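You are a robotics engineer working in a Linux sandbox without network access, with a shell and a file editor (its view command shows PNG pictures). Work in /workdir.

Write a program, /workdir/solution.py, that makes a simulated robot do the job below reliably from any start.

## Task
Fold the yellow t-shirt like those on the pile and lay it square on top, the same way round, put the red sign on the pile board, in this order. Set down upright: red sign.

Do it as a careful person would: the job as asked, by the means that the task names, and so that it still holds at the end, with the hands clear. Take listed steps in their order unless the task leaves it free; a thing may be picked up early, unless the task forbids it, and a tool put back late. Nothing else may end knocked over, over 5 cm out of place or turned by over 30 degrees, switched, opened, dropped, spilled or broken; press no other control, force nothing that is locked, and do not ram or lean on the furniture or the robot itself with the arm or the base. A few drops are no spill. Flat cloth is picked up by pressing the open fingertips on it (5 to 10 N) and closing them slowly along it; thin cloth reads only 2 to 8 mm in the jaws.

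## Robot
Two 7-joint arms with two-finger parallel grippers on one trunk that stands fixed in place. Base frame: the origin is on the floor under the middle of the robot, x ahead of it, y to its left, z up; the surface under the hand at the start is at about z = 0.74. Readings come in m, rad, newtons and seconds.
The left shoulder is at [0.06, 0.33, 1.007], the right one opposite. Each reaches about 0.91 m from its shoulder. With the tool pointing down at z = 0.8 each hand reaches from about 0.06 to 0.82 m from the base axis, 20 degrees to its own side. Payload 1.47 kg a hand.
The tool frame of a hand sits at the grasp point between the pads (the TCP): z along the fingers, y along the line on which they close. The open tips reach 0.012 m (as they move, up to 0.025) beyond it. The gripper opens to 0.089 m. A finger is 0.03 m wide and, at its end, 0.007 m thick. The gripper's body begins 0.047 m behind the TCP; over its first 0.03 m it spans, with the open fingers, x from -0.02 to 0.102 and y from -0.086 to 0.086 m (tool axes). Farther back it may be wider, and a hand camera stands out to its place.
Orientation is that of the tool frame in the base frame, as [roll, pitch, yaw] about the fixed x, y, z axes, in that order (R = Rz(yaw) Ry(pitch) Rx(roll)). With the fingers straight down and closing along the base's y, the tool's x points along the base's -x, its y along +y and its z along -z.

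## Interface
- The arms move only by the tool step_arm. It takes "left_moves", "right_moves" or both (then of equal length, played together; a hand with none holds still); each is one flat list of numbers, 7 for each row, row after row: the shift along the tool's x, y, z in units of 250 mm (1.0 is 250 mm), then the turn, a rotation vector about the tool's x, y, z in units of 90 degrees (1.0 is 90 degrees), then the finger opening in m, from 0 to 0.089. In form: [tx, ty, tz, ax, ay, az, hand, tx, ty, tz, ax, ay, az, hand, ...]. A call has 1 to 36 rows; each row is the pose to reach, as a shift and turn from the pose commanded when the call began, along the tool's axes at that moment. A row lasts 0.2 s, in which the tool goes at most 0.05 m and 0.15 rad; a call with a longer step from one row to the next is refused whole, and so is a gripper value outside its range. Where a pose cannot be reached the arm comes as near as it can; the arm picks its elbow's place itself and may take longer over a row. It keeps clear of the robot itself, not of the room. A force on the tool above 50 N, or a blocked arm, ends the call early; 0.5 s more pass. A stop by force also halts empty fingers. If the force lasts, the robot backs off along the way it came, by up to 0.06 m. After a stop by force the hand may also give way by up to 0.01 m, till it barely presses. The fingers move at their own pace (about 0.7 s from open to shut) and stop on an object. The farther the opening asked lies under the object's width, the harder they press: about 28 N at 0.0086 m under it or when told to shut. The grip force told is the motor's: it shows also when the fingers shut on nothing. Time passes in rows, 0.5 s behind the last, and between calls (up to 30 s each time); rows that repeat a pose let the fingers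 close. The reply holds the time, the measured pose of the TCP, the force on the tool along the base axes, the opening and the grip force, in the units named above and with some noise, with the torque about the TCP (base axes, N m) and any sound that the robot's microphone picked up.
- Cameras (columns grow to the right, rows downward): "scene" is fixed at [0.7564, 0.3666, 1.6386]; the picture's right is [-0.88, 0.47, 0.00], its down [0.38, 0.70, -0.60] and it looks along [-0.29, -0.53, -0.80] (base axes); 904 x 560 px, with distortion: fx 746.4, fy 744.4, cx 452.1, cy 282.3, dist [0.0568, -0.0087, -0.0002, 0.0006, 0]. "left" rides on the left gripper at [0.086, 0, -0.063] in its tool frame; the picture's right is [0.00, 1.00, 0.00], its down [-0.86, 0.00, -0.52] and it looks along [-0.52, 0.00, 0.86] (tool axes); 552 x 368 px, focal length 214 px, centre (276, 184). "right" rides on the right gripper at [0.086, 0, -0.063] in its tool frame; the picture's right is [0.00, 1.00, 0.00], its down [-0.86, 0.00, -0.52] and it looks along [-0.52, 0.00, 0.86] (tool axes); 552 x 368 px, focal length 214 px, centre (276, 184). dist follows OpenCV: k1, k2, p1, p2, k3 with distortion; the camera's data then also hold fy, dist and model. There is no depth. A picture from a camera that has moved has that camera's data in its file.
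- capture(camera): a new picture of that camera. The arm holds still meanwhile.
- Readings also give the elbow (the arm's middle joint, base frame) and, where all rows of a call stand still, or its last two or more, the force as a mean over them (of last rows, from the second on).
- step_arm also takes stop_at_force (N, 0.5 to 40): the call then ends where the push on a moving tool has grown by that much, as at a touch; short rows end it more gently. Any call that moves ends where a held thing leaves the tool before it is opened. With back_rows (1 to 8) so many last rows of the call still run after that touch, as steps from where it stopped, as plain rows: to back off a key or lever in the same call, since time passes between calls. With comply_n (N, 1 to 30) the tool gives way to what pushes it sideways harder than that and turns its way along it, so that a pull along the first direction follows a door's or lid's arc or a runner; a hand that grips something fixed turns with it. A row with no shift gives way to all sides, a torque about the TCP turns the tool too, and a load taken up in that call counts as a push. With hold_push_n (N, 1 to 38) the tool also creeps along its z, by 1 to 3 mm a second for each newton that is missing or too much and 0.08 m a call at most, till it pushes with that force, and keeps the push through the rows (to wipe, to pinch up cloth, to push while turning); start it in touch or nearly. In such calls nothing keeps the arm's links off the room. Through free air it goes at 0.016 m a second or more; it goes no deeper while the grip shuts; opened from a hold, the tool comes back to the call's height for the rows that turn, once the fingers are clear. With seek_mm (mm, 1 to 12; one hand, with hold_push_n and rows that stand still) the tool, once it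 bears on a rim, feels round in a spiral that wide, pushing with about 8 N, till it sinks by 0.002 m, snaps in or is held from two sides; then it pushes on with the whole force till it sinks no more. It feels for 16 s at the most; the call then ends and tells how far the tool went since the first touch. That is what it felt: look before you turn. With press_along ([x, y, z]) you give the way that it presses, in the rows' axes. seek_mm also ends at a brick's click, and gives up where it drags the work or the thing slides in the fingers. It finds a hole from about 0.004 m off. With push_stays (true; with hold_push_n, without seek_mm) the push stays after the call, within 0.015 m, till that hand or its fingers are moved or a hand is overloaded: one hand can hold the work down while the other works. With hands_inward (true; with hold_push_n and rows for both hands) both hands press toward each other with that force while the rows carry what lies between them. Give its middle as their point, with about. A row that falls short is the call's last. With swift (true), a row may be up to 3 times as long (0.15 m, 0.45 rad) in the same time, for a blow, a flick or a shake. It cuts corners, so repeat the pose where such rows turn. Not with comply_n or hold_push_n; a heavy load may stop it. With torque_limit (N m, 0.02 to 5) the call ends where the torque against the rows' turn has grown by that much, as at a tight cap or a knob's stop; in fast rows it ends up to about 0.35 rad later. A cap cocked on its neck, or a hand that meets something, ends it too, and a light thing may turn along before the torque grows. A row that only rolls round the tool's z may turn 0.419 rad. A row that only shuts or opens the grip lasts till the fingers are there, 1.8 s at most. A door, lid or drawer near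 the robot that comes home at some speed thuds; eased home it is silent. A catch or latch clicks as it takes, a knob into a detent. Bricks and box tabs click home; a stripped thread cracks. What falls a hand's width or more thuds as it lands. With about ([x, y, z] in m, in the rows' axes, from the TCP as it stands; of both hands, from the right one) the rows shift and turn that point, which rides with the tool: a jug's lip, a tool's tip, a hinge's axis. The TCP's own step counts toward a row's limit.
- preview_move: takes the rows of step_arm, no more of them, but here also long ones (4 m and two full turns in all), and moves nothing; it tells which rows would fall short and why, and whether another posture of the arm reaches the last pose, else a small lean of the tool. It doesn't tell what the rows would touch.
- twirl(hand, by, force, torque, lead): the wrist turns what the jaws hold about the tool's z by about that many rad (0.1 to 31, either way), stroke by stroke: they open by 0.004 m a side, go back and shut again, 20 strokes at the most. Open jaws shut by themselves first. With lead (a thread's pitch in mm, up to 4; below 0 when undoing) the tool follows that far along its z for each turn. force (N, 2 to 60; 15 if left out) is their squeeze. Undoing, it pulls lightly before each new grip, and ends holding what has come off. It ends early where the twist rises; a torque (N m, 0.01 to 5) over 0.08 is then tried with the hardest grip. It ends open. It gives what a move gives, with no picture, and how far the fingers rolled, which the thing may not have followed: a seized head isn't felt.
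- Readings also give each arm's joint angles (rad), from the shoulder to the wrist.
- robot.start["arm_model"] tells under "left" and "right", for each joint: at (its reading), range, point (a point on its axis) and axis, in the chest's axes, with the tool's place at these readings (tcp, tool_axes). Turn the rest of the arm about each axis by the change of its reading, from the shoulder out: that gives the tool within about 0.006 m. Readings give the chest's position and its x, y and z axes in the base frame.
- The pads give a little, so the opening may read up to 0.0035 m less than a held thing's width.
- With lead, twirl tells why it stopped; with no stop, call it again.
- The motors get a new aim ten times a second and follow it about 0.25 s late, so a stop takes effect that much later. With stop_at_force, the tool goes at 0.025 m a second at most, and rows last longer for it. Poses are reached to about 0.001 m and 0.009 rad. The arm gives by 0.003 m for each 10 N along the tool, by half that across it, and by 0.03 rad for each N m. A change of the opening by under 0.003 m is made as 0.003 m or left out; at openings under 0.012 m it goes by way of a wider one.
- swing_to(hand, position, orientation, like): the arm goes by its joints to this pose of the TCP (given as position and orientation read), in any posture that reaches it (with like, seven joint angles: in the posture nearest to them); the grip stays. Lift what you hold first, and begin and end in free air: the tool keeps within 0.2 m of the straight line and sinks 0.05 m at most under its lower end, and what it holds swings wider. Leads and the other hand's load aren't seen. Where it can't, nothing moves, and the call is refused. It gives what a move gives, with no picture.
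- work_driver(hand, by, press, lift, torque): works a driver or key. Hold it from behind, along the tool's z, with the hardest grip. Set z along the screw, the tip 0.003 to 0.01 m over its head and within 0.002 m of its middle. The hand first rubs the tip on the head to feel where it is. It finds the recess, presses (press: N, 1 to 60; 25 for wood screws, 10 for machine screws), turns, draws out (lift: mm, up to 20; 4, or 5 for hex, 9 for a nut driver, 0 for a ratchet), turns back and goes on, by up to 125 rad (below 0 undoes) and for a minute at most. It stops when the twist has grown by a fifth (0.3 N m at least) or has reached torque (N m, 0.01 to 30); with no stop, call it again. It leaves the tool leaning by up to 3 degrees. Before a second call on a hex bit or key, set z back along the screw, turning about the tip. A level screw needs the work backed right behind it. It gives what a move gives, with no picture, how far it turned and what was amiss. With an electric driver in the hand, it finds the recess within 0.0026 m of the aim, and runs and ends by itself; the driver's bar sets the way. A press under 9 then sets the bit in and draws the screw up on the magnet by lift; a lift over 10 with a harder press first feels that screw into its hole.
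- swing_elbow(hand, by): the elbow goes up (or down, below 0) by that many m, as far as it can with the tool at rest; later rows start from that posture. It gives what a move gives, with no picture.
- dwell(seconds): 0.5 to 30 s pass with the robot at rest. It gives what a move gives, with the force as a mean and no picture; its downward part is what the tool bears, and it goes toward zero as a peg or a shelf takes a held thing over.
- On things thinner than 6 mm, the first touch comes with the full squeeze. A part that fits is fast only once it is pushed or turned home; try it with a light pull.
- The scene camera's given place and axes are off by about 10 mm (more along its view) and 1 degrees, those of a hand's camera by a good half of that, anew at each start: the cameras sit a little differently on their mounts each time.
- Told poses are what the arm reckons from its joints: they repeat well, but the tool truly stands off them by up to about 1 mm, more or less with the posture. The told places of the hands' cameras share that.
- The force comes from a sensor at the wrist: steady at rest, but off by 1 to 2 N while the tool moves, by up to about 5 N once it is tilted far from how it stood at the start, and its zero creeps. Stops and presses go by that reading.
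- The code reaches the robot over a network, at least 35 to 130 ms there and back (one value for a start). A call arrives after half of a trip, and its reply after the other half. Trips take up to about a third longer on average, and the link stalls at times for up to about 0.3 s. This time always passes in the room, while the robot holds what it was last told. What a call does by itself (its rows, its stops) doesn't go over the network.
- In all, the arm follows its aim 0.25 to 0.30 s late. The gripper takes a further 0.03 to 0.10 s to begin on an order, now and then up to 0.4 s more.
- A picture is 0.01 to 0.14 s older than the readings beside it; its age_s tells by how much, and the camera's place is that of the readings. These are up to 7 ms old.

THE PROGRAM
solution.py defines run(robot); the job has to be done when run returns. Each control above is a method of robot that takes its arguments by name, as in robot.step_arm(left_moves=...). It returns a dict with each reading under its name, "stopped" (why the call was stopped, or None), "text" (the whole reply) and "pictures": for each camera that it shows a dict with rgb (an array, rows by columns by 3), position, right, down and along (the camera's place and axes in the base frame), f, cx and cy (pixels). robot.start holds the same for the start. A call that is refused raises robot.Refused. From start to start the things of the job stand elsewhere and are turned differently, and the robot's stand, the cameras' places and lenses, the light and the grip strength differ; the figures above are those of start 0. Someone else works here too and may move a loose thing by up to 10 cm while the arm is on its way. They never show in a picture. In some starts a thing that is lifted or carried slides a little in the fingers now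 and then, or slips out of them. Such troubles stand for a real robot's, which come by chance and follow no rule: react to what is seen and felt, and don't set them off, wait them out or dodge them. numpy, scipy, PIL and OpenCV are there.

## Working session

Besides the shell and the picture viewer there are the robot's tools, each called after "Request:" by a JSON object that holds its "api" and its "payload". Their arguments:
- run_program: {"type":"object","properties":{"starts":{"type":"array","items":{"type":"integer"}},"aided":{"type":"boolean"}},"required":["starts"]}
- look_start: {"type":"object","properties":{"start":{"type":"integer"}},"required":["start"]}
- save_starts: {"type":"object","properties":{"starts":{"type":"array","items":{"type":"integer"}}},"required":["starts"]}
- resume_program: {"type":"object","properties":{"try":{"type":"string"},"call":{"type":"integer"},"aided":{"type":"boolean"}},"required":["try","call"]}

Start 0 reads:
time_s: 0.0
left_position: [0.4527, 0.0959, 1.0118]
left_orientation: [-3.141, 0.0, -3.142]
left_ft_force: [0.0, 0.0, 0.0]
left_wrist_torque: [0.0, 0.0, 0.0]
left_width: 0.0889
left_grip_force: 0.1
left_joint angles: [0.48, -0.066, 0.056, 1.986, 0.003, 1.223, -2.606]
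left_elbow: [0.0879, 0.3121, 1.3029]
right_position: [0.3784, -0.266, 1.0747]
right_orientation: [3.142, 0.002, 3.142]
right_ft_force: [0.0, 0.0, 0.0]
right_wrist_torque: [0.0, 0.0, 0.0]
right_width: 0.0889
right_grip_force: 0.2
right_joint angles: [1.276, -0.789, -0.709, 2.187, -0.482, 1.602, -2.428]
right_elbow: [0.0402, -0.512, 1.2418]
chest position: [-0.0, 0.0, 1.0071]
chest axes: [[1.0, -0.0002, 0.0], [0.0002, 1.0, 0.0], [0.0, 0.0, 1.0]]
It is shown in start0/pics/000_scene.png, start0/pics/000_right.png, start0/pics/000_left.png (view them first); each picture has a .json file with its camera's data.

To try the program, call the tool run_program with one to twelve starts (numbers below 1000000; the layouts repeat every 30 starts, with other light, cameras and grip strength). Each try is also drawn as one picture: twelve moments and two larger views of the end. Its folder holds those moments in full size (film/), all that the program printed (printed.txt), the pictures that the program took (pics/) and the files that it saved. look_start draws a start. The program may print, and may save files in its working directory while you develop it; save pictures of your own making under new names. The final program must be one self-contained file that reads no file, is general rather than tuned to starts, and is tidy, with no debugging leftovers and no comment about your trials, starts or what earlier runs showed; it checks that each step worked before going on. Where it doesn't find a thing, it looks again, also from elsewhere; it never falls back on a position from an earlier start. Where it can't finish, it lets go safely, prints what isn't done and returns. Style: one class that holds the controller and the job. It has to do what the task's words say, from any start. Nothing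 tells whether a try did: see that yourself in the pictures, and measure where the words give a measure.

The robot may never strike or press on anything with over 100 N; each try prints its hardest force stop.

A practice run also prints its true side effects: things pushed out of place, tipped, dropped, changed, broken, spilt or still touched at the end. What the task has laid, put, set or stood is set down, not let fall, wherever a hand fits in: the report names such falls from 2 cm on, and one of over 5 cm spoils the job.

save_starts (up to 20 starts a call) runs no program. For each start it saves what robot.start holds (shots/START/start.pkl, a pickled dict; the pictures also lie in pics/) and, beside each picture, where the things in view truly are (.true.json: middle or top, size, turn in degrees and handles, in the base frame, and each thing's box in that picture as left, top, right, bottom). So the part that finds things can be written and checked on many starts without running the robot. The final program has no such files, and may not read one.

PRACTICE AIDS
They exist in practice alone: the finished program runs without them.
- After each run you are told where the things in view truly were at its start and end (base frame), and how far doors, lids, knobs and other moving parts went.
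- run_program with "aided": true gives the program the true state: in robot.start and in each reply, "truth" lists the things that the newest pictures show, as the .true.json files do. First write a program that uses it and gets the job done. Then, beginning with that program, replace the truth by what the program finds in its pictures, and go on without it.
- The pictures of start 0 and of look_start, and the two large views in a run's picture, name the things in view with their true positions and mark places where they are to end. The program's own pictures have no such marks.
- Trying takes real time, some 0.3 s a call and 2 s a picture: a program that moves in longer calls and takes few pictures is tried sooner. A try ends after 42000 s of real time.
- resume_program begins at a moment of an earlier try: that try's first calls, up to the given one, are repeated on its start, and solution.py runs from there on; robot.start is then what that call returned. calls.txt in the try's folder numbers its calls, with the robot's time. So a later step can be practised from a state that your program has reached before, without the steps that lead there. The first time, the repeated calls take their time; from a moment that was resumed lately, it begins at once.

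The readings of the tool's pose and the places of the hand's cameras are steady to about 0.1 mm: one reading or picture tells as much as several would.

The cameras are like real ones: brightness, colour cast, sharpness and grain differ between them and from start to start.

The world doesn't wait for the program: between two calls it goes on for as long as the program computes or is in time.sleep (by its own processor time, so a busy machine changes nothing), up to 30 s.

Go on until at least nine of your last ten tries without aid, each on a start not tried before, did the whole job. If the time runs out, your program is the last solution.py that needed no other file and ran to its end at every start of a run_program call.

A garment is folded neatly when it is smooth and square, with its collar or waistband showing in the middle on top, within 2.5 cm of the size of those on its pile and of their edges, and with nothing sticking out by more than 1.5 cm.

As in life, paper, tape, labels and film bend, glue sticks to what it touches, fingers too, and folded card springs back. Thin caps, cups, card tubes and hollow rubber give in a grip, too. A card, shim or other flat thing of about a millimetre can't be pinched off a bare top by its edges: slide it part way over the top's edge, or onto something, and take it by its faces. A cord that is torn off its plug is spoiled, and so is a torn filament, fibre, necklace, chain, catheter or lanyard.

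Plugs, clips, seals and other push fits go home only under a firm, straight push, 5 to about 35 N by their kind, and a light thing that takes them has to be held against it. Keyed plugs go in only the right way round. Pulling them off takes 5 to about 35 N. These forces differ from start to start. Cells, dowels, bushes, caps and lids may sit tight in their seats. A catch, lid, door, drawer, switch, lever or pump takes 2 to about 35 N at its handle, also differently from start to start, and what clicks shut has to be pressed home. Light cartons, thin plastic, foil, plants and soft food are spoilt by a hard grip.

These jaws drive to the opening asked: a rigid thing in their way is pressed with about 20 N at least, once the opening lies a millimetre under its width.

```bash
cd /workdir; ls -laR . | head -50; for f in start0/pics/*.json; do echo $f; cat $f; echo; done; nproc; free -g; python3 -V
```

```text
.:
total 16
drwxr-xr-x  4 agent agent 4096 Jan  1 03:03 .
drwxr-xr-x 22 root  root  4096 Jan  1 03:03 ..
drwxr-xr-x  2 agent agent 4096 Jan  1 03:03 pics
drwxr-xr-x  3 agent agent 4096 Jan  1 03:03 start0

./pics:
total 8
drwxr-xr-x 2 agent agent 4096 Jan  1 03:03 .
drwxr-xr-x 4 agent agent 4096 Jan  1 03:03 ..

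./start0:
total 12
drwxr-xr-x 3 agent agent 4096 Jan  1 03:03 .
drwxr-xr-x 4 agent agent 4096 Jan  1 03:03 ..
drwxr-xr-x 2 agent agent 4096 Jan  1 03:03 pics

./start0/pics:
total 1268
drwxr-xr-x 2 agent agent   4096 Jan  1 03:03 .
drwxr-xr-x 3 agent agent   4096 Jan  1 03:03 ..
-rw-r--r-- 1 agent agent    195 Jan  1  1970 000_left.json
-rw-r--r-- 1 agent agent 270832 Jan  1  1970 000_left.png
-rw-r--r-- 1 agent agent    194 Jan  1  1970 000_right.json
-rw-r--r-- 1 agent agent 300056 Jan  1  1970 000_right.png
-rw-r--r-- 1 agent agent    277 Jan  1  1970 000_scene.json
-rw-r--r-- 1 agent agent 697221 Jan  1  1970 000_scene.png
start0/pics/000_left.json
{"position": [0.3673, 0.0966, 1.0752], "right": [-0.0002, 1.0, 0.0001], "down": [0.8562, 0.0001, 0.5167], "along": [0.5167, 0.0002, -0.8562], "f": 214.5, "cx": 276.0, "cy": 184.0, "age_s": 0.044}
start0/pics/000_right.json
{"position": [0.2925, -0.265, 1.1381], "right": [0.0002, 1.0, -0.0], "down": [0.8557, -0.0002, 0.5175], "along": [0.5175, -0.0001, -0.8557], "f": 214.5, "cx": 276.0, "cy": 184.0, "age_s": 0.037}
start0/pics/000_scene.json
{"position": [0.7564, 0.3666, 1.6386], "right": [-0.8807, 0.4737, 0.0], "down": [0.3774, 0.7016, -0.6044], "along": [-0.2863, -0.5323, -0.7967], "f": 746.4, "cx": 452.1, "cy": 282.3, "fy": 744.4, "dist": [0.0568, -0.0087, -0.0002, 0.0006, 0], "model": "radial", "age_s": 0.053}
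2
               total        used        free      shared  buff/cache   available
Mem:               3           0           3           0           0           3
Swap:              0           0           0
Python 3.13.15
```

View /workdir/start0/pics/000_scene.png

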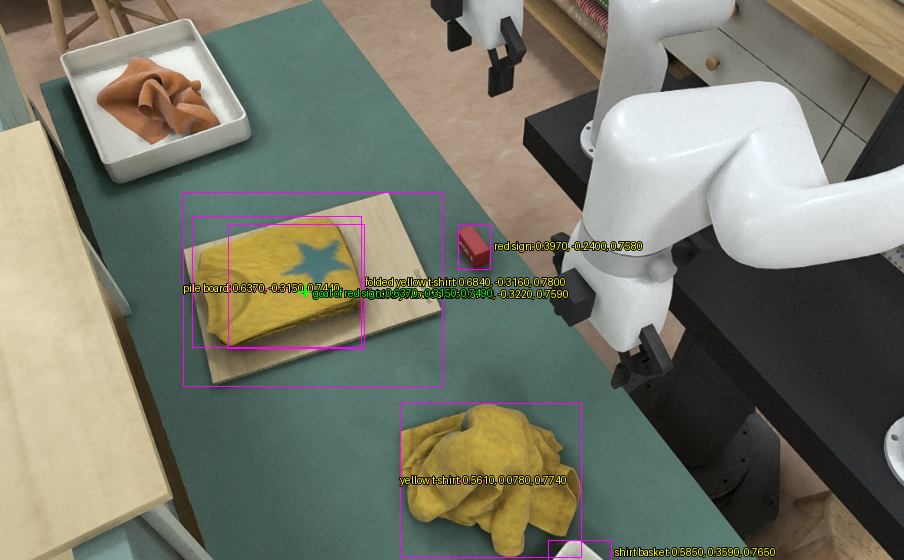

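View /workdir/start0/pics/000_left.png

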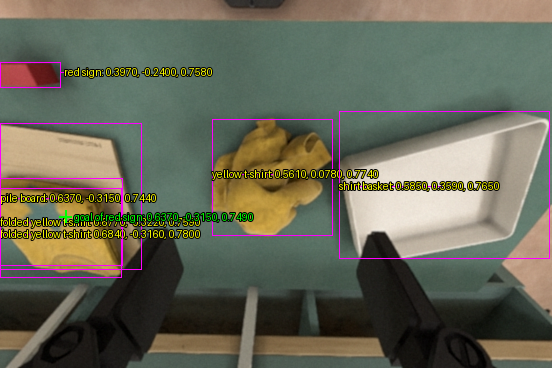

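View /workdir/start0/pics/000_right.png

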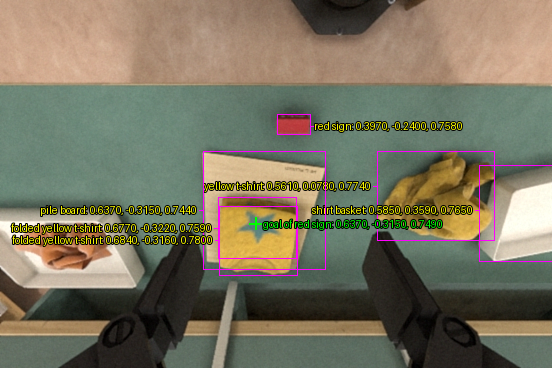

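Request:
{"api": "save_starts", "payload": {"starts": [0,1,2,3,4,5,6,7,8,9,10,11,12,13,14,15,16,17,18,19]}}

```text
shots/0: start.pkl, pics/000_scene.true.json, pics/000_right.true.json, pics/000_left.true.json
shots/1: start.pkl, pics/000_scene.true.json, pics/000_right.true.json, pics/000_left.true.json
shots/2: start.pkl, pics/000_scene.true.json, pics/000_right.true.json, pics/000_left.true.json
shots/3: start.pkl, pics/000_scene.true.json, pics/000_right.true.json, pics/000_left.true.json
shots/4: start.pkl, pics/000_scene.true.json, pics/000_right.true.json, pics/000_left.true.json
shots/5: start.pkl, pics/000_scene.true.json, pics/000_right.true.json, pics/000_left.true.json
shots/6: start.pkl, pics/000_scene.true.json, pics/000_right.true.json, pics/000_left.true.json
shots/7: start.pkl, pics/000_scene.true.json, pics/000_right.true.json, pics/000_left.true.json
shots/8: start.pkl, pics/000_scene.true.json, pics/000_right.true.json, pics/000_left.true.json
shots/9: start.pkl, pics/000_scene.true.json, pics/000_right.true.json, pics/000_left.true.json
shots/10: start.pkl, pics/000_scene.true.json, pics/000_right.true.json, pics/000_left.true.json
shots/11: start.pkl, pics/000_scene.true.json, pics/000_right.true.json, pics/000_left.true.json
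shots/12: start.pkl, pics/000_scene.true.json, pics/000_right.true.json, pics/000_left.true.json
shots/13: start.pkl, pics/000_scene.true.json, pics/000_right.true.json, pics/000_left.true.json
shots/14: start.pkl, pics/000_scene.true.json, pics/000_right.true.json, pics/000_left.true.json
shots/15: start.pkl, pics/000_scene.true.json, pics/000_right.true.json, pics/000_left.true.json
shots/16: start.pkl, pics/000_scene.true.json, pics/000_right.true.json, pics/000_left.true.json
shots/17: start.pkl, pics/000_scene.true.json, pics/000_right.true.json, pics/000_left.true.json
shots/18: start.pkl, pics/000_scene.true.json, pics/000_right.true.json, pics/000_left.true.json
shots/19: start.pkl, pics/000_scene.true.json, pics/000_right.true.json, pics/000_left.true.json
```

```bash
cd /workdir; ls -R shots | head -40; pip list 2>/dev/null; which gcc g++ cc clang
```

```text
shots:
0
1
10
11
12
13
14
15
16
17
18
19
2
3
4
5
6
7
8
9

shots/0:
pics
start.pkl

shots/0/pics:
000_left.json
000_left.png
000_left.true.json
000_right.json
000_right.png
000_right.true.json
000_scene.json
000_scene.png
000_scene.true.json

shots/1:
pics
start.pklwhich: no gcc in (/usr/local/sbin:/usr/local/bin:/usr/sbin:/usr/bin:/sbin:/bin)
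which: no g++ in (/usr/local/sbin:/usr/local/bin:/usr/sbin:/usr/bin:/sbin:/bin)
which: no cc in (/usr/local/sbin:/usr/local/bin:/usr/sbin:/usr/bin:/sbin:/bin)
which: no clang in (/usr/local/sbin:/usr/local/bin:/usr/sbin:/usr/bin:/sbin:/bin)
```

```bash
cd /workdir; python3 -c "
import pickle,json
s=pickle.load(open('shots/0/start.pkl','rb'))
for k,v in s.items():
    if k=='pictures':
        for c,p in v.items(): print(c,{a:(b if a!='rgb' else b.shape) for a,b in p.items()})
    else: print(k,v)
print(json.dumps(json.load(open('shots/0/pics/000_scene.true.json')),indent=0).replace('\n',' '))
import numpy,scipy,cv2,PIL
print(numpy.__version__,scipy.__version__,cv2.__version__,PIL.__version__)
"; python3 -c "
import pkgutil
print([m.name for m in pkgutil.iter_modules() if 'site-packages' in str(getattr(m.module_finder,'path',''))])"
mkdir -p v; python3 -c "
import cv2,numpy as np
for k in range(0,20,6):
    ims=[cv2.resize(cv2.imread(f'shots/{i}/pics/000_scene.png'),(678,420),interpolation=cv2.INTER_AREA) if i<20 else np.zeros((420,678,3),np.uint8) for i in range(k,k+6)]
    cv2.imwrite(f'v/m{k}.png',np.vstack([np.hstack(ims[j:j+2]) for j in (0,2,4)]))
"
```

```text
stopped None
text time_s: 0.0
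left_position: [0.4527, 0.0959, 1.0118]
left_orientation: [-3.141, 0.0, -3.142]
left_ft_force: [0.0, 0.0, 0.0]
left_wrist_torque: [0.0, 0.0, 0.0]
left_width: 0.0889
left_grip_force: 0.1
left_joint angles: [0.48, -0.066, 0.056, 1.986, 0.003, 1.223, -2.606]
left_elbow: [0.0879, 0.3121, 1.3029]
right_position: [0.3784, -0.266, 1.0747]
right_orientation: [3.142, 0.002, 3.142]
right_ft_force: [0.0, 0.0, 0.0]
right_wrist_torque: [0.0, 0.0, 0.0]
right_width: 0.0889
right_grip_force: 0.2
right_joint angles: [1.276, -0.789, -0.709, 2.187, -0.482, 1.602, -2.428]
right_elbow: [0.0402, -0.512, 1.2418]
chest position: [-0.0, 0.0, 1.0071]
chest axes: [[1.0, -0.0002, 0.0], [0.0002, 1.0, 0.0], [0.0, 0.0, 1.0]]
time_s 0.0
left_position [0.4527, 0.0959, 1.0118]
left_orientation [-3.141, 0.0, -3.142]
left_ft_force [0.0, 0.0, 0.0]
left_wrist_torque [0.0, 0.0, 0.0]
left_width 0.0889
left_grip_force 0.1
left_joint angles [0.48, -0.066, 0.056, 1.986, 0.003, 1.223, -2.606]
left_elbow [0.0879, 0.3121, 1.3029]
right_position [0.3784, -0.266, 1.0747]
right_orientation [3.142, 0.002, 3.142]
right_ft_force [0.0, 0.0, 0.0]
right_wrist_torque [0.0, 0.0, 0.0]
right_width 0.0889
right_grip_force 0.2
right_joint angles [1.276, -0.789, -0.709, 2.187, -0.482, 1.602, -2.428]
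right_elbow [0.0402, -0.512, 1.2418]
chest position [-0.0, 0.0, 1.0071]
chest axes [[1.0, -0.0002, 0.0], [0.0002, 1.0, 0.0], [0.0, 0.0, 1.0]]
scene {'position': array([0.7564, 0.3666, 1.6386]), 'right': array([-0.8807,  0.4737,  0.    ]), 'down': array([ 0.3774,  0.7016, -0.6044]), 'along': array([-0.2863, -0.5323, -0.7967]), 'f': 746.4, 'cx': 452.1, 'cy': 282.3, 'fy': 744.4, 'dist': array([ 0.0568, -0.0087, -0.0002,  0.0006,  0.    ]), 'model': 'radial', 'age_s': 0.053, 'rgb': (560, 904, 3)}
right {'position': array([ 0.2925, -0.265 ,  1.1381]), 'right': array([ 2.e-04,  1.e+00, -0.e+00]), 'down': array([ 8.557e-01, -2.000e-04,  5.175e-01]), 'along': array([ 5.175e-01, -1.000e-04, -8.557e-01]), 'f': 214.5, 'cx': 276.0, 'cy': 184.0, 'age_s': 0.037, 'rgb': (368, 552, 3)}
left {'position': array([0.3673, 0.0966, 1.0752]), 'right': array([-2.e-04,  1.e+00,  1.e-04]), 'down': array([8.562e-01, 1.000e-04, 5.167e-01]), 'along': array([ 5.167e-01,  2.000e-04, -8.562e-01]), 'f': 214.5, 'cx': 276.0, 'cy': 184.0, 'age_s': 0.044, 'rgb': (368, 552, 3)}
arm_model {'left': {'at': [0.48049, -0.06667, 0.0562, 1.98601, 0.00332, 1.2226, -2.60595], 'range': [[-3.05433, 3.05433], [-2.02458, 2.05949], [-3.05433, 3.05433], [-0.05236, 3.15905], [-3.05433, 3.05433], [-1.65806, 3.10669], [-3.05433, 3.05433]], 'point': [[0.06, 0.33, 0.0], [0.06, 0.33, 0.0], [0.0427, 0.339, 0.2923], [0.0877, 0.3122, 0.2958], [0.3872, 0.1343, 0.2517], [0.3872, 0.1343, 0.2517], [0.4526, 0.0956, 0.1547]], 'axis': [[0.0, 0.0, -1.0], [0.4622, 0.8868, 0.0], [0.0591, -0.0308, -0.9978], [0.5111, 0.8595, 0.0037], [-0.8085, 0.4792, 0.3416], [0.5101, 0.8601, 0.0006], [0.0001, -0.0007, 1.0]], 'slides': [False, False, False, False, False, False, False], 'tcp': [0.4526, 0.0958, 0.0049], 'tool_axes': [[-1.0, -0.0004, 0.0001], [-0.0004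, 1.0, 0.0007], [-0.0001, 0.0007, -1.0]]}, 'right': {'at': [1.27566, -0.78837, -0.70948, 2.18672, -0.48084, 1.60186, -2.42705], 'range': [[-3.05433, 3.05433], [-2.02458, 2.05949], [-3.05433, 3.05433], [-0.05236, 3.15905], [-3.05433, 3.05433], [-1.65806, 3.10669], [-3.05433, 3.05433]], 'point': [[0.06, -0.33, 0.0], [0.06, -0.33, 0.0], [-0.0005, -0.5288, 0.2066], [0.0404, -0.5119, 0.2348], [0.3208, -0.316, 0.3144], [0.3208, -0.316, 0.3144], [0.3783, -0.2662, 0.2175]], 'axis': [[0.0, 0.0, 1.0], [-0.9567, 0.2909, 0.0], [-0.2063, -0.6786, 0.705], [-0.5923, 0.6601, 0.462], [0.7549, 0.6551, 0.0319], [-0.6554, 0.7553, -0.0004], [0.0009, 0.0003, -1.0]], 'slides': [False, False, False, False, False, False, False], 'tcp': [0.3784, -0.2662, 0.0677], 'tool_axes': [[-1.0, -0.0001, -0.0009], [-0.0001, 1.0, 0.0003], [0.0009, 0.0003, -1.0]]}}
{ "time_s": 0.0, "things": [ { "name": "yellow t-shirt", "centre": [ 0.561, 0.078, 0.774 ], "corners": [ [ 0.662, 0.084, 0.751 ], [ 0.518, 0.187, 0.749 ], [ 0.459, 0.067, 0.749 ], [ 0.626, -0.027, 0.745 ] ], "top_z": 0.861, "own_corners": [ [ 0.62, 0.084, 0.742 ], [ 0.579, 0.079, 0.741 ], [ 0.524, 0.176, 0.741 ], [ 0.607, 0.002, 0.741 ] ], "lies_open": 0.2, "neck": [ 0.468, 0.085, 0.741 ], "box": [ 400, 403, 581, 557 ] }, { "name": "red sign", "centre": [ 0.397, -0.24, 0.758 ], "size": [ 0.056, 0.026, 0.036 ], "yaw": -90.0, "tilt": 0, "foot_top_z": [ 0.74, 0.776 ], "box": [ 458, 225, 490, 269 ] }, { "name": "pile board", "top": [ 0.637, -0.315, 0.749 ], "size": [ 0.25, 0.33 ], "yaw": -98.0 }, { "name": "shirt basket", "centre": [ 0.585, 0.359, 0.765 ], "size": [ 0.264, 0.225, 0.05 ], "yaw": -71.0, "tilt": 0, "foot_top_z": [ 0.74, 0.79 ], "box": [ 548, 540, 611, 567 ] }, { "name": "pile board", "centre": [ 0.637, -0.315, 0.744 ], "size": [ 0.25, 0.33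, 0.009 ], "yaw": -98.0, "tilt": 0, "foot_top_z": [ 0.74, 0.749 ], "box": [ 183, 192, 442, 386 ] }, { "name": "folded yellow t-shirt", "centre": [ 0.684, -0.316, 0.78 ], "size": [ 0.189, 0.229, 0.021 ], "yaw": -97.0, "tilt": 0, "foot_top_z": [ 0.77, 0.79 ], "box": [ 192, 216, 361, 347 ] }, { "name": "folded yellow t-shirt", "centre": [ 0.677, -0.322, 0.759 ], "size": [ 0.189, 0.229, 0.021 ], "yaw": -99.0, "tilt": 0, "foot_top_z": [ 0.749, 0.77 ], "box": [ 228, 224, 364, 348 ] } ] }
2.3.5 1.16.1 4.12.0 12.3.0
['OpenGL', 'PIL', 'absl', 'etils', 'fsspec', 'glfw', 'importlib_resources', 'mujoco', 'numpy', 'scipy', 'typing_extensions', 'zipp']
```

View /workdir/v/m0.png

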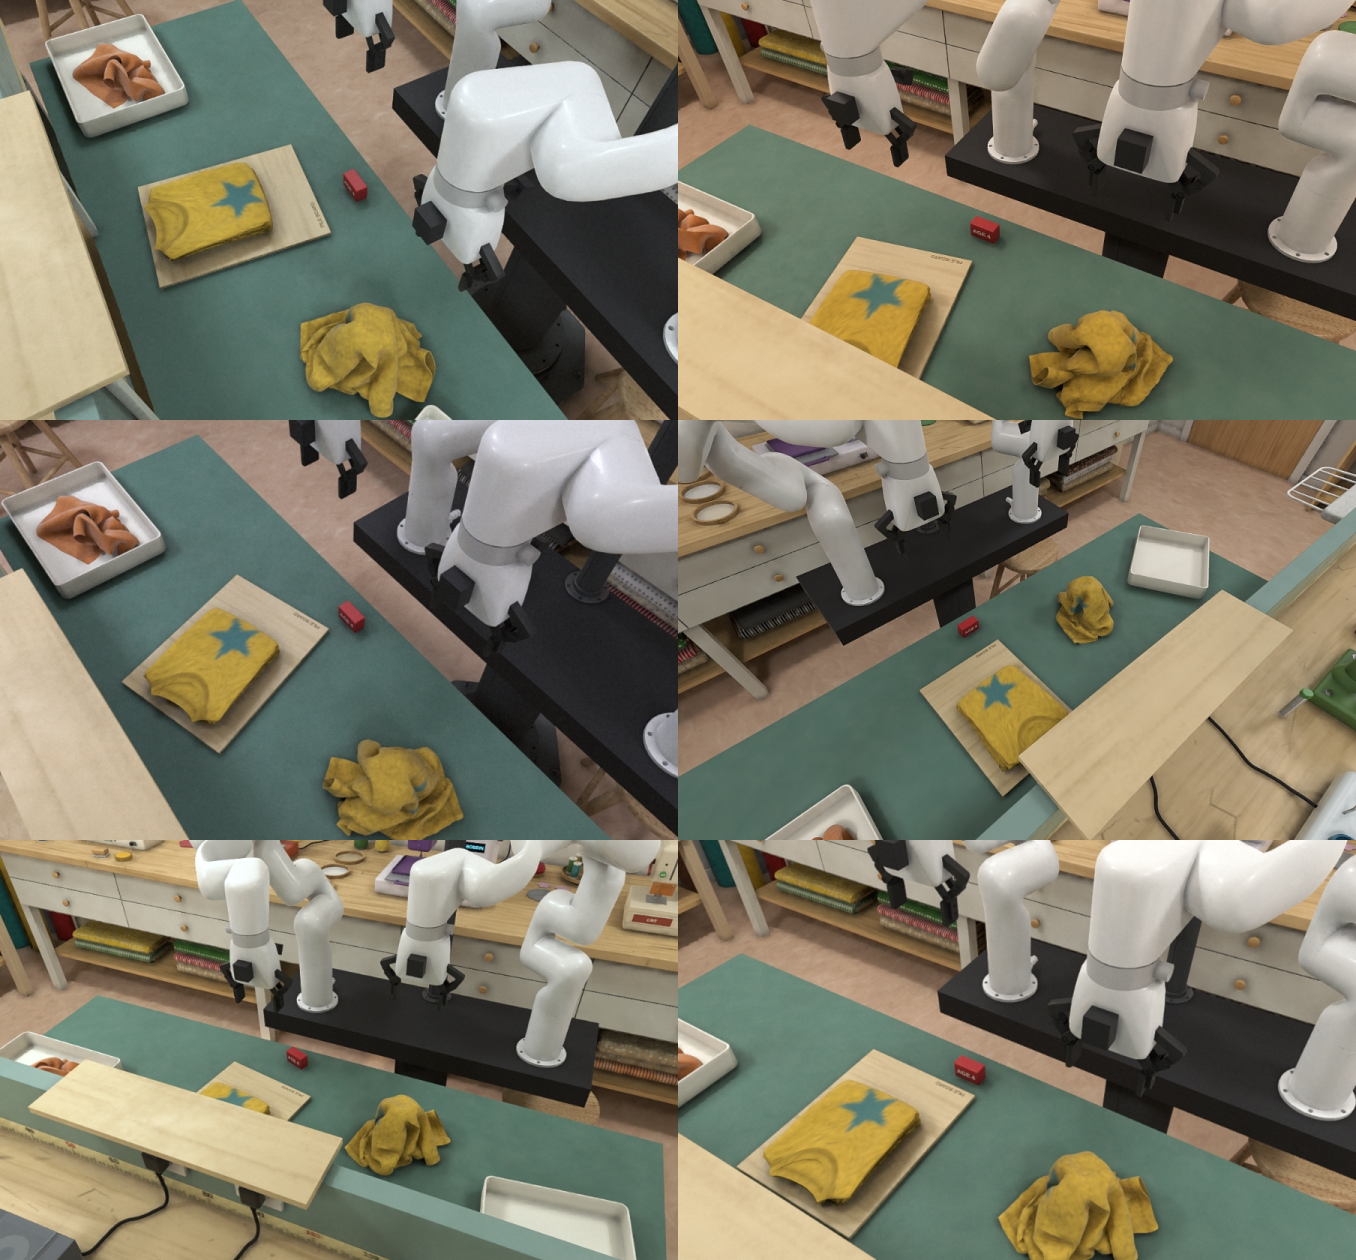

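View /workdir/v/m6.png

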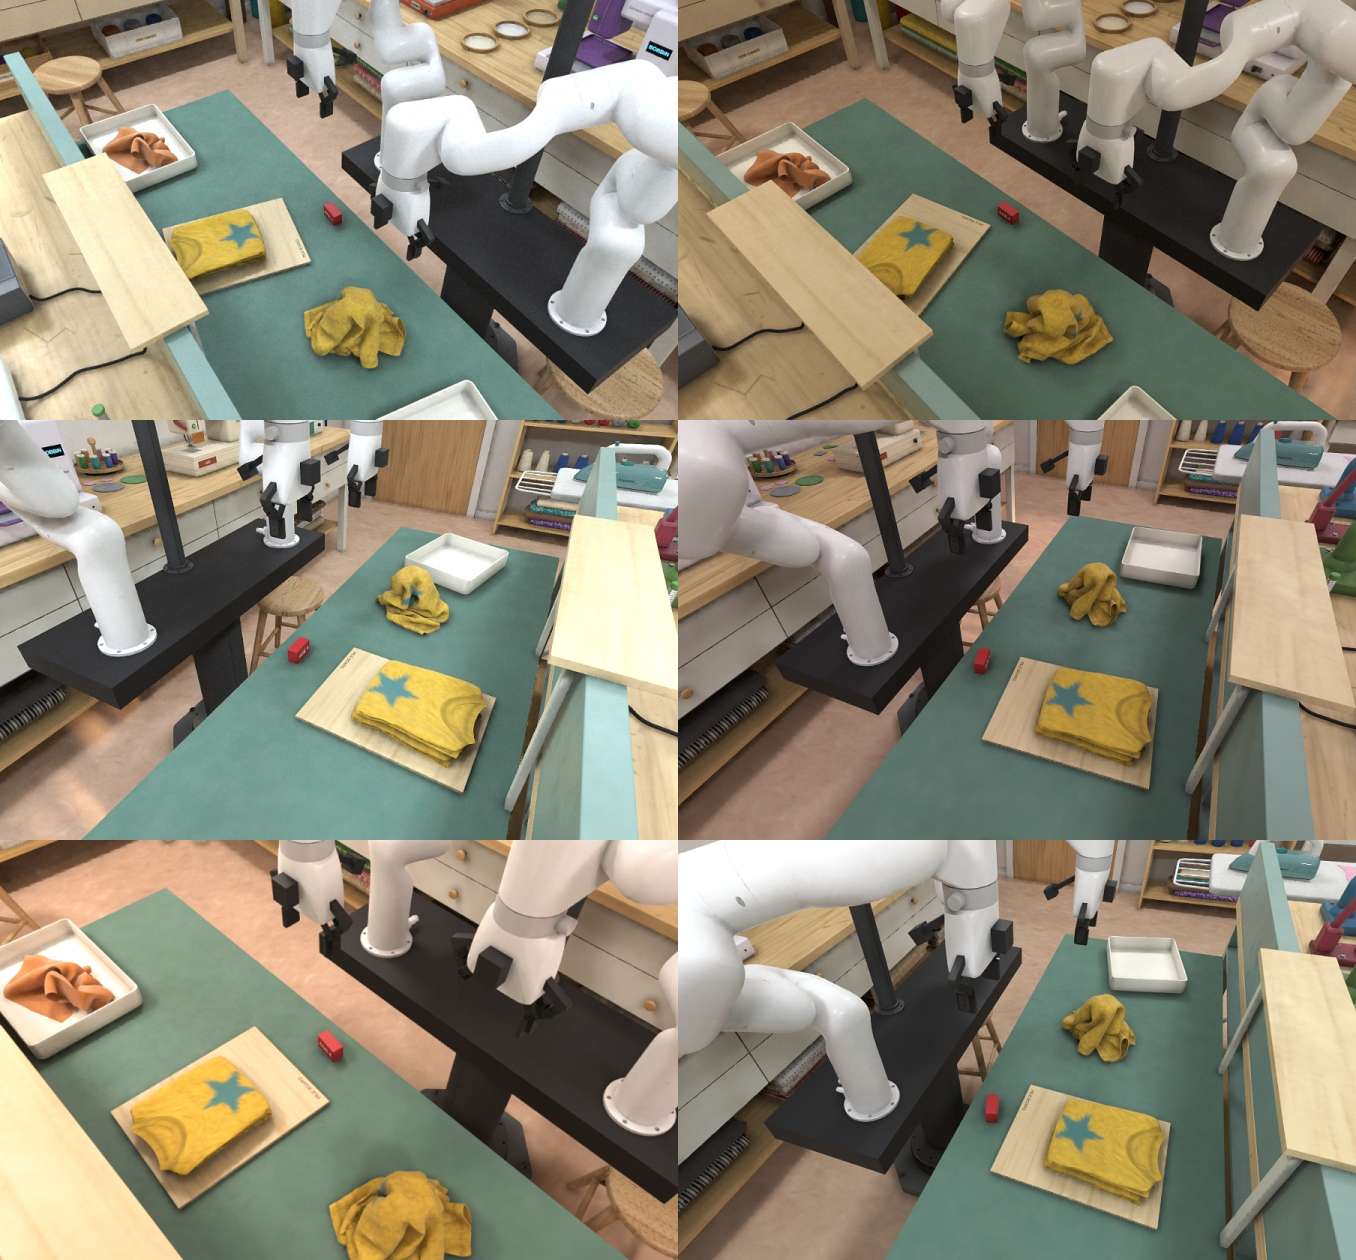

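View /workdir/v/m12.png

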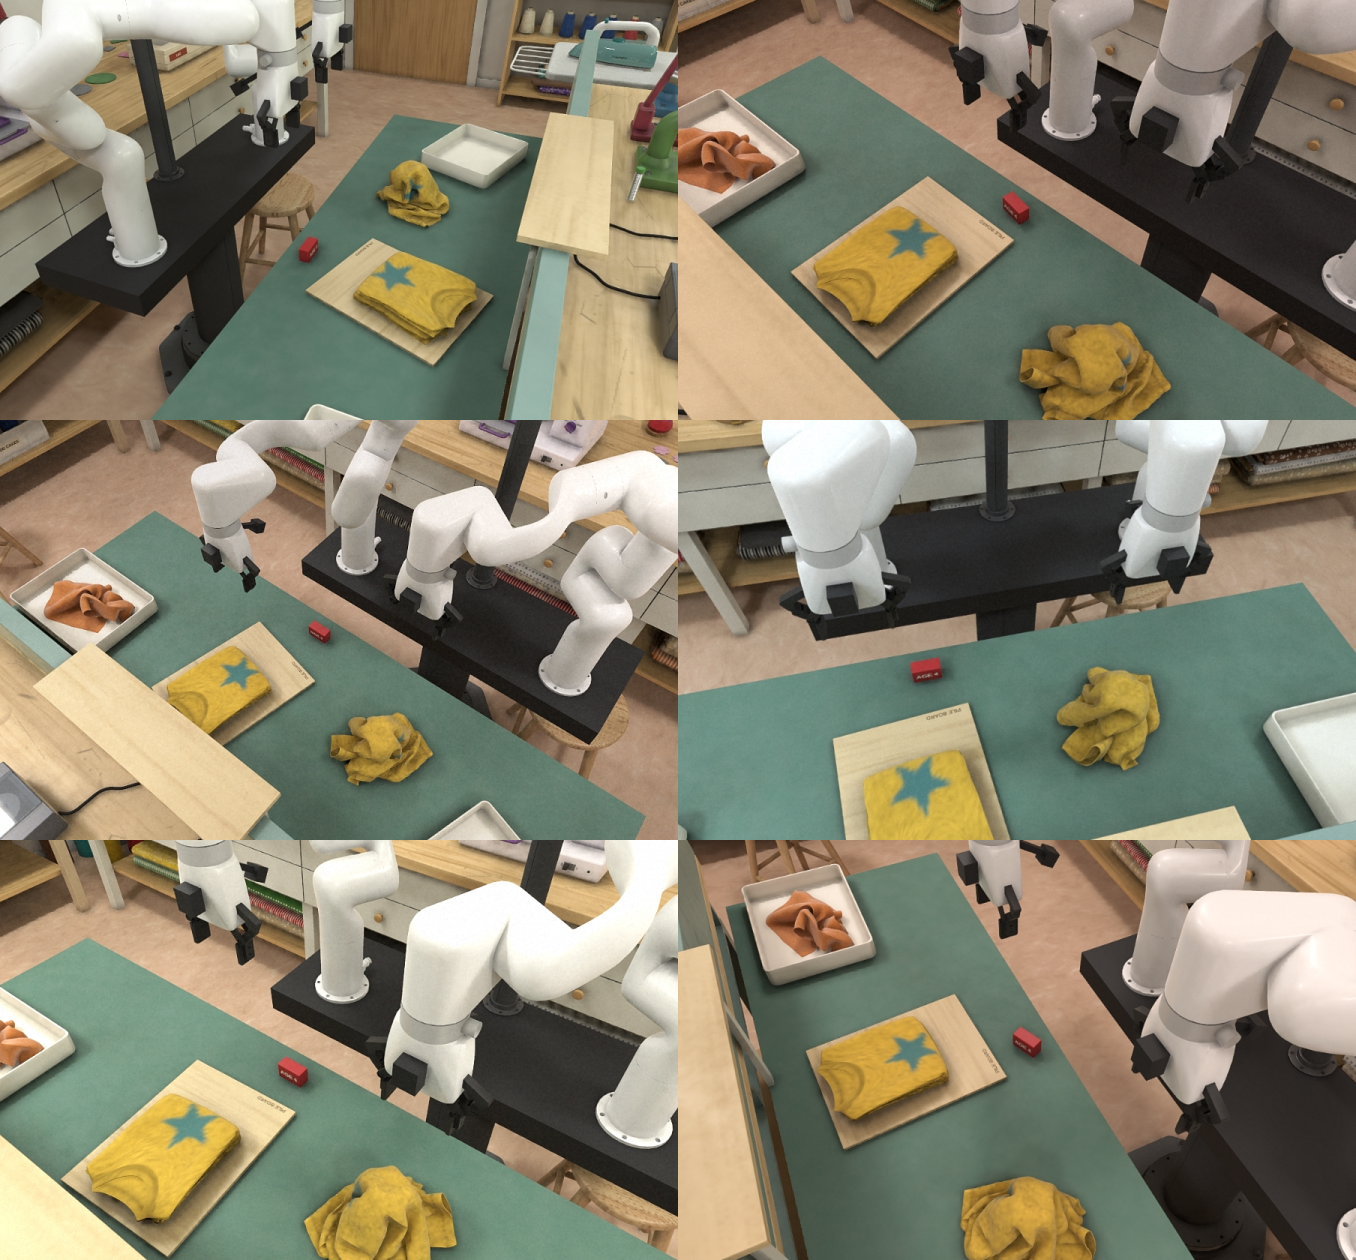

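Request:
{"api": "save_starts", "payload": {"starts": [20,21,22,23,24,25,26,27,28,29]}}

```text
shots/20: start.pkl, pics/000_scene.true.json, pics/000_right.true.json, pics/000_left.true.json
shots/21: start.pkl, pics/000_scene.true.json, pics/000_right.true.json, pics/000_left.true.json
shots/22: start.pkl, pics/000_scene.true.json, pics/000_right.true.json, pics/000_left.true.json
shots/23: start.pkl, pics/000_scene.true.json, pics/000_right.true.json, pics/000_left.true.json
shots/24: start.pkl, pics/000_scene.true.json, pics/000_right.true.json, pics/000_left.true.json
shots/25: start.pkl, pics/000_scene.true.json, pics/000_right.true.json, pics/000_left.true.json
shots/26: start.pkl, pics/000_scene.true.json, pics/000_right.true.json, pics/000_left.true.json
shots/27: start.pkl, pics/000_scene.true.json, pics/000_right.true.json, pics/000_left.true.json
shots/28: start.pkl, pics/000_scene.true.json, pics/000_right.true.json, pics/000_left.true.json
shots/29: start.pkl, pics/000_scene.true.json, pics/000_right.true.json, pics/000_left.true.json
```

```bash
cd /workdir; python3 -c "
import pickle,json,numpy as np
for i in range(30):
    T={}
    for c in ('scene','left','right'):
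        for t in json.load(open(f'shots/{i}/pics/000_{c}.true.json'))['things']:
            k=t['name']+('_top' if 'top' in t else '')
            if k.startswith('folded'): k+=str(t['centre'][2])
            T[k]=t
    s=pickle.load(open(f'shots/{i}/start.pkl','rb'))
    print(i,'L',s['left_position'],'R',s['right_position'],'chest',s['chest position'][2],'cam',s['pictures']['scene']['position'].round(2),round(s['pictures']['scene']['f']), s['pictures']['scene']['rgb'].shape[:2],s['pictures']['left']['f'])
    print('    ',' | '.join(f\"{k[:10]} {t['centre']} {t.get('yaw','')} {t.get('size','') if i<3 else ''}\" for k,t in sorted(T.items()) if 'centre' in t))
" | cut -c1-420
```

```text
0 L [0.4527, 0.0959, 1.0118] R [0.3784, -0.266, 1.0747] chest 1.0071 cam [0.76 0.37 1.64] 746 (560, 904) 214.5
     folded yel [0.677, -0.322, 0.759] -99.0 [0.189, 0.229, 0.021] | folded yel [0.684, -0.316, 0.78] -97.0 [0.189, 0.229, 0.021] | pile board [0.637, -0.315, 0.744] -98.0 [0.25, 0.33, 0.009] | red sign [0.397, -0.24, 0.758] -90.0 [0.056, 0.026, 0.036] | shirt bask [0.585, 0.359, 0.765] -71.0 [0.264, 0.225, 0.05] | yellow t-s [0.561, 0.078, 0.774]  
1 L [0.4935, 0.0838, 1.1086] R [0.4918, -0.343, 1.0313] chest 1.007 cam [1.01 0.21 1.59] 746 (560, 904) 214.5
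     folded yel [0.652, -0.303, 0.759] -79.0 [0.189, 0.229, 0.021] | folded yel [0.656, -0.296, 0.78] -77.0 [0.189, 0.229, 0.021] | pile board [0.612, -0.311, 0.744] -78.0 [0.25, 0.33, 0.009] | red sign [0.347, -0.24, 0.758] -90.0 [0.056, 0.026, 0.036] | yellow t-s [0.519, 0.082, 0.774]  
2 L [0.3889, 0.0451, 1.0939] R [0.3573, -0.2941, 1.098] chest 1.0068 cam [0.78 0.27 1.69] 746 (560, 904) 214.5
     folded yel [0.63, -0.312, 0.759] -75.0 [0.189, 0.229, 0.021] | folded yel [0.633, -0.305, 0.78] -72.0 [0.189, 0.229, 0.021] | pile board [0.591, -0.323, 0.744] -73.0 [0.25, 0.33, 0.009] | red sign [0.347, -0.24, 0.758] -90.0 [0.056, 0.026, 0.036] | yellow t-s [0.519, 0.082, 0.774]  
3 L [0.3669, 0.1364, 1.0866] R [0.3951, -0.2411, 1.0832] chest 1.0068 cam [ 1.01 -0.5   1.55] 496 (560, 904) 214.5
     folded yel [0.687, -0.256, 0.759] -91.0  | folded yel [0.692, -0.25, 0.78] -88.0  | pile board [0.646, -0.256, 0.744] -90.0  | red sign [0.397, -0.172, 0.758] -89.0  | yellow t-s [0.561, 0.128, 0.774]  
4 L [0.3863, 0.0643, 1.0576] R [0.4679, -0.274, 1.0162] chest 1.0069 cam [1.34 0.3  1.72] 746 (560, 904) 214.5
     folded yel [0.635, -0.327, 0.759] -102.0  | folded yel [0.641, -0.321, 0.78] -99.0  | label prin [0.902, -0.22, 0.995] 90.0  | pile board [0.595, -0.318, 0.744] -100.0  | red sign [0.345, -0.258, 0.758] -111.0  | yellow t-s [0.511, 0.078, 0.774]  
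5 L [0.4572, 0.0726, 1.0203] R [0.3729, -0.2743, 1.108] chest 1.0073 cam [0.95 0.25 1.53] 746 (560, 904) 214.5
     folded yel [0.595, -0.325, 0.759] -91.0  | folded yel [0.6, -0.319, 0.78] -89.0  | pile board [0.554, -0.324, 0.744] -90.0  | red sign [0.347, -0.24, 0.758] -90.0  | yellow t-s [0.511, 0.078, 0.774]  
6 L [0.4472, 0.1186, 1.0568] R [0.3744, -0.2716, 1.1146] chest 1.0072 cam [0.93 0.63 1.82] 746 (560, 904) 214.5
     folded yel [0.657, -0.313, 0.78] -103.0  | pile board [0.611, -0.306, 0.744] -104.0  | red sign [0.346, -0.245, 0.758] -94.0  | shirt bask [0.537, 0.432, 0.765] -101.0  | yellow t-s [0.511, 0.078, 0.774]  
7 L [0.4352, 0.1582, 1.068] R [0.4168, -0.1988, 1.0246] chest 1.007 cam [1.1  0.6  1.81] 746 (560, 904) 214.5
     folded yel [0.684, -0.216, 0.759] -76.0  | folded yel [0.688, -0.209, 0.78] -73.0  | pile board [0.644, -0.226, 0.744] -75.0  | red sign [0.397, -0.14, 0.758] -90.0  | yellow t-s [0.569, 0.182, 0.774]  
8 L [0.4282, 0.1755, 1.0056] R [0.4307, -0.1694, 1.0544] chest 1.007 cam [ 0.86 -0.83  1.37] 558 (560, 904) 214.5
     folded yel [0.75, -0.241, 0.759] -94.0  | folded yel [0.756, -0.236, 0.78] -91.0  | pile board [0.709, -0.239, 0.744] -92.0  | red sign [0.447, -0.19, 0.758] -90.0  | shirt bask [0.655, 0.425, 0.765] -105.0  | yellow t-s [0.611, 0.128, 0.774]  
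9 L [0.4467, 0.1214, 1.0127] R [0.3615, -0.2892, 1.1042] chest 1.007 cam [ 0.71 -0.87  1.46] 528 (560, 904) 214.5
     folded yel [0.639, -0.324, 0.759] -87.0  | folded yel [0.644, -0.318, 0.78] -84.0  | pile board [0.598, -0.327, 0.744] -85.0  | red sign [0.348, -0.274, 0.758] -78.0  | shirt bask [0.669, 0.378, 0.765] -87.0  | yellow t-s [0.519, 0.082, 0.774]  
10 L [0.3698, 0.1286, 1.0992] R [0.4256, -0.1812, 1.0695] chest 1.007 cam [0.87 0.34 1.64] 734 (560, 904) 214.5
     folded yel [0.682, -0.217, 0.759] -95.0  | folded yel [0.688, -0.211, 0.78] -92.0  | pile board [0.642, -0.213, 0.744] -93.0  | red sign [0.395, -0.172, 0.758] -98.0  | yellow t-s [0.561, 0.178, 0.774]  
11 L [0.4445, 0.128, 1.0191] R [0.3539, -0.2981, 1.1108] chest 1.007 cam [ 0.61 -0.81  1.5 ] 543 (560, 904) 214.5
     folded yel [0.606, -0.296, 0.759] -93.0  | folded yel [0.611, -0.29, 0.78] -90.0  | pile board [0.565, -0.294, 0.744] -91.0  | red sign [0.345, -0.273, 0.758] -72.0  | shirt bask [0.594, 0.453, 0.765] -77.0  | yellow t-s [0.519, 0.082, 0.774]  
12 L [0.3749, 0.1132, 1.0883] R [0.4103, -0.2137, 1.0768] chest 1.007 cam [ 0.92 -1.14  1.59] 746 (560, 904) 214.5
     folded yel [0.736, -0.252, 0.78] -106.0  | pile board [0.691, -0.243, 0.744] -107.0  | red sign [0.447, -0.19, 0.758] -90.0  | yellow t-s [0.611, 0.128, 0.774]  
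13 L [0.3882, 0.0516, 1.0921] R [0.4023, -0.2272, 1.0509] chest 1.0071 cam [0.88 0.26 1.6 ] 746 (560, 904) 214.5
     folded yel [0.606, -0.32, 0.759] -92.0  | folded yel [0.611, -0.314, 0.78] -90.0  | pile board [0.565, -0.318, 0.744] -91.0  | red sign [0.346, -0.237, 0.758] -101.0  | yellow t-s [0.519, 0.082, 0.774]  
14 L [0.3872, 0.0583, 1.0914] R [0.4884, -0.3626, 1.0256] chest 1.0071 cam [1.01 0.36 1.96] 746 (560, 904) 214.5
     folded yel [0.642, -0.322, 0.759] -104.0  | folded yel [0.649, -0.318, 0.78] -101.0  | pile board [0.602, -0.312, 0.744] -102.0  | red sign [0.347, -0.24, 0.758] -90.0  | yellow t-s [0.519, 0.082, 0.774]  
15 L [0.4467, 0.122, 1.018] R [0.4245, -0.3229, 1.0273] chest 1.0072 cam [ 0.97 -0.23  1.67] 746 (560, 904) 214.5
     folded yel [0.645, -0.284, 0.759] -87.0  | folded yel [0.65, -0.278, 0.78] -85.0  | pile board [0.604, -0.286, 0.744] -86.0  | red sign [0.347, -0.24, 0.758] -90.0  | yellow t-s [0.519, 0.082, 0.774]  
16 L [0.4542, 0.0874, 1.007] R [0.3968, -0.3154, 1.0609] chest 1.0072 cam [0.9  0.29 1.59] 746 (560, 904) 214.5
     folded yel [0.627, -0.291, 0.759] -88.0  | folded yel [0.633, -0.285, 0.78] -86.0  | pile board [0.587, -0.293, 0.744] -87.0  | red sign [0.347, -0.24, 0.758] -90.0  | yellow t-s [0.511, 0.078, 0.774]  
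17 L [0.3797, 0.0948, 1.0721] R [0.4213, -0.3406, 1.0414] chest 1.0071 cam [0.71 0.37 1.65] 746 (560, 904) 214.5
     folded yel [0.679, -0.324, 0.759] -88.0  | folded yel [0.685, -0.317, 0.78] -85.0  | pile board [0.639, -0.325, 0.744] -87.0  | red sign [0.398, -0.265, 0.758] -65.0  | yellow t-s [0.561, 0.078, 0.774]  
18 L [0.4609, 0.0442, 1.0093] R [0.402, -0.2294, 1.0336] chest 1.007 cam [ 0.81 -0.83  1.51] 494 (560, 904) 214.5
     folded yel [0.62, -0.315, 0.759] -72.0  | folded yel [0.624, -0.308, 0.78] -70.0  | pile board [0.582, -0.327, 0.744] -71.0  | red sign [0.347, -0.24, 0.758] -90.0  | shirt bask [0.549, 0.364, 0.765] -71.0  | yellow t-s [0.511, 0.078, 0.774]  
19 L [0.4442, 0.1278, 1.0114] R [0.4292, -0.3179, 1.0542] chest 1.007 cam [1.03 0.34 1.47] 746 (560, 904) 214.5
     folded yel [0.642, -0.294, 0.759] -70.0  | folded yel [0.645, -0.287, 0.78] -67.0  | pile board [0.604, -0.308, 0.744] -68.0  | red sign [0.348, -0.238, 0.758] -84.0  | shirt bask [0.588, 0.379, 0.765] -89.0  | yellow t-s [0.511, 0.078, 0.774]  
20 L [0.3758, 0.111, 1.0648] R [0.3889, -0.2503, 1.0959] chest 1.0069 cam [0.85 0.42 1.53] 746 (560, 904) 214.5
     folded yel [0.656, -0.324, 0.759] -84.0  | folded yel [0.66, -0.317, 0.78] -81.0  | pile board [0.615, -0.328, 0.744] -82.0  | red sign [0.397, -0.24, 0.758] -90.0  | yellow t-s [0.569, 0.082, 0.774]  
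21 L [0.4455, 0.1246, 1.0481] R [0.3854, -0.255, 1.088] chest 1.007 cam [ 0.84 -0.81  1.48] 505 (560, 904) 214.5
     folded yel [0.65, -0.334, 0.759] -97.0  | folded yel [0.656, -0.328, 0.78] -94.0  | pile board [0.609, -0.329, 0.744] -96.0  | red sign [0.346, -0.239, 0.758] -84.0  | yellow t-s [0.519, 0.082, 0.774]  
22 L [0.3785, 0.1013, 1.1102] R [0.4182, -0.1995, 1.0723] chest 1.0071 cam [ 0.8  -0.57  1.65] 480 (560, 904) 214.5
     folded yel [0.617, -0.248, 0.759] -76.0  | folded yel [0.621, -0.241, 0.78] -73.0  | pile board [0.578, -0.258, 0.744] -75.0  | red sign [0.347, -0.19, 0.758] -90.0  | yellow t-s [0.519, 0.132, 0.774]  
23 L [0.4426, 0.1373, 1.0616] R [0.3898, -0.2501, 1.104] chest 1.0069 cam [ 0.87 -0.77  1.45] 515 (560, 904) 214.5
     folded yel [0.625, -0.293, 0.759] -85.0  | folded yel [0.63, -0.286, 0.78] -82.0  | pile board [0.585, -0.296, 0.744] -84.0  | red sign [0.347, -0.248, 0.758] -91.0  | yellow t-s [0.511, 0.078, 0.774]  
24 L [0.435, 0.1567, 1.0061] R [0.4279, -0.176, 1.021] chest 1.007 cam [ 0.66 -0.72  1.53] 529 (560, 904) 214.5
     folded yel [0.624, -0.221, 0.759] -88.0  | folded yel [0.629, -0.214, 0.78] -85.0  | pile board [0.584, -0.222, 0.744] -86.0  | red sign [0.346, -0.178, 0.758] -107.0  | yellow t-s [0.511, 0.178, 0.774]  
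25 L [0.3838, 0.0777, 1.1067] R [0.4134, -0.3035, 1.0165] chest 1.007 cam [0.84 0.74 1.74] 746 (560, 904) 214.5
     folded yel [0.63, -0.299, 0.759] -105.0  | folded yel [0.637, -0.294, 0.78] -102.0  | pile board [0.591, -0.288, 0.744] -103.0  | red sign [0.347, -0.24, 0.758] -90.0  | yellow t-s [0.511, 0.078, 0.774]  
26 L [0.507, 0.0594, 1.1045] R [0.4066, -0.3085, 1.0255] chest 1.0071 cam [ 0.93 -0.77  1.44] 510 (560, 904) 214.5
     folded yel [0.64, -0.309, 0.759] -103.0  | folded yel [0.646, -0.304, 0.78] -100.0  | pile board [0.6, -0.299, 0.744] -102.0  | red sign [0.346, -0.245, 0.758] -92.0  | yellow t-s [0.511, 0.078, 0.774]  
27 L [0.4498, 0.1082, 1.0435] R [0.3813, -0.263, 1.1147] chest 1.0071 cam [0.81 0.41 1.56] 746 (560, 904) 214.5
     folded yel [0.621, -0.296, 0.759] -81.0  | folded yel [0.625, -0.289, 0.78] -78.0  | pile board [0.581, -0.302, 0.744] -79.0  | red sign [0.347, -0.265, 0.758] -96.0  | yellow t-s [0.519, 0.082, 0.774]  
28 L [0.3861, 0.0692, 1.0519] R [0.4008, -0.2313, 1.0662] chest 1.0068 cam [ 0.44 -0.93  1.44] 648 (560, 904) 214.5
     folded yel [0.659, -0.318, 0.759] -95.0  | folded yel [0.665, -0.312, 0.78] -92.0  | pile board [0.618, -0.315, 0.744] -93.0  | red sign [0.346, -0.204, 0.758] -100.0  | yellow t-s [0.511, 0.078, 0.774]  
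29 L [0.3786, 0.1003, 1.066] R [0.4021, -0.2298, 1.0591] chest 1.0069 cam [ 0.89 -0.87  1.39] 746 (560, 904) 214.5
     folded yel [0.647, -0.294, 0.759] -70.0  | folded yel [0.65, -0.286, 0.78] -67.0  | pile board [0.609, -0.308, 0.744] -69.0  | red sign [0.347, -0.21, 0.758] -76.0  | yellow t-s [0.519, 0.082, 0.774]  
```

```bash
cd /workdir; python3 -c "
import cv2,numpy as np
a=cv2.imread('shots/11/pics/000_scene.png')[300:540,430:720]
b=cv2.imread('shots/5/pics/000_scene.png')[270:510,80:370]
c=cv2.imread('shots/8/pics/000_scene.png')[280:520,400:690]
d=cv2.imread('shots/13/pics/000_scene.png')[320:560,420:710]
m=np.vstack([np.hstack([a,b]),np.hstack([c,d])])
cv2.imwrite('v/a.png',cv2.resize(m,None,fx=2.4,fy=2.4,interpolation=cv2.INTER_CUBIC))
"
```

```text
(no output)
```

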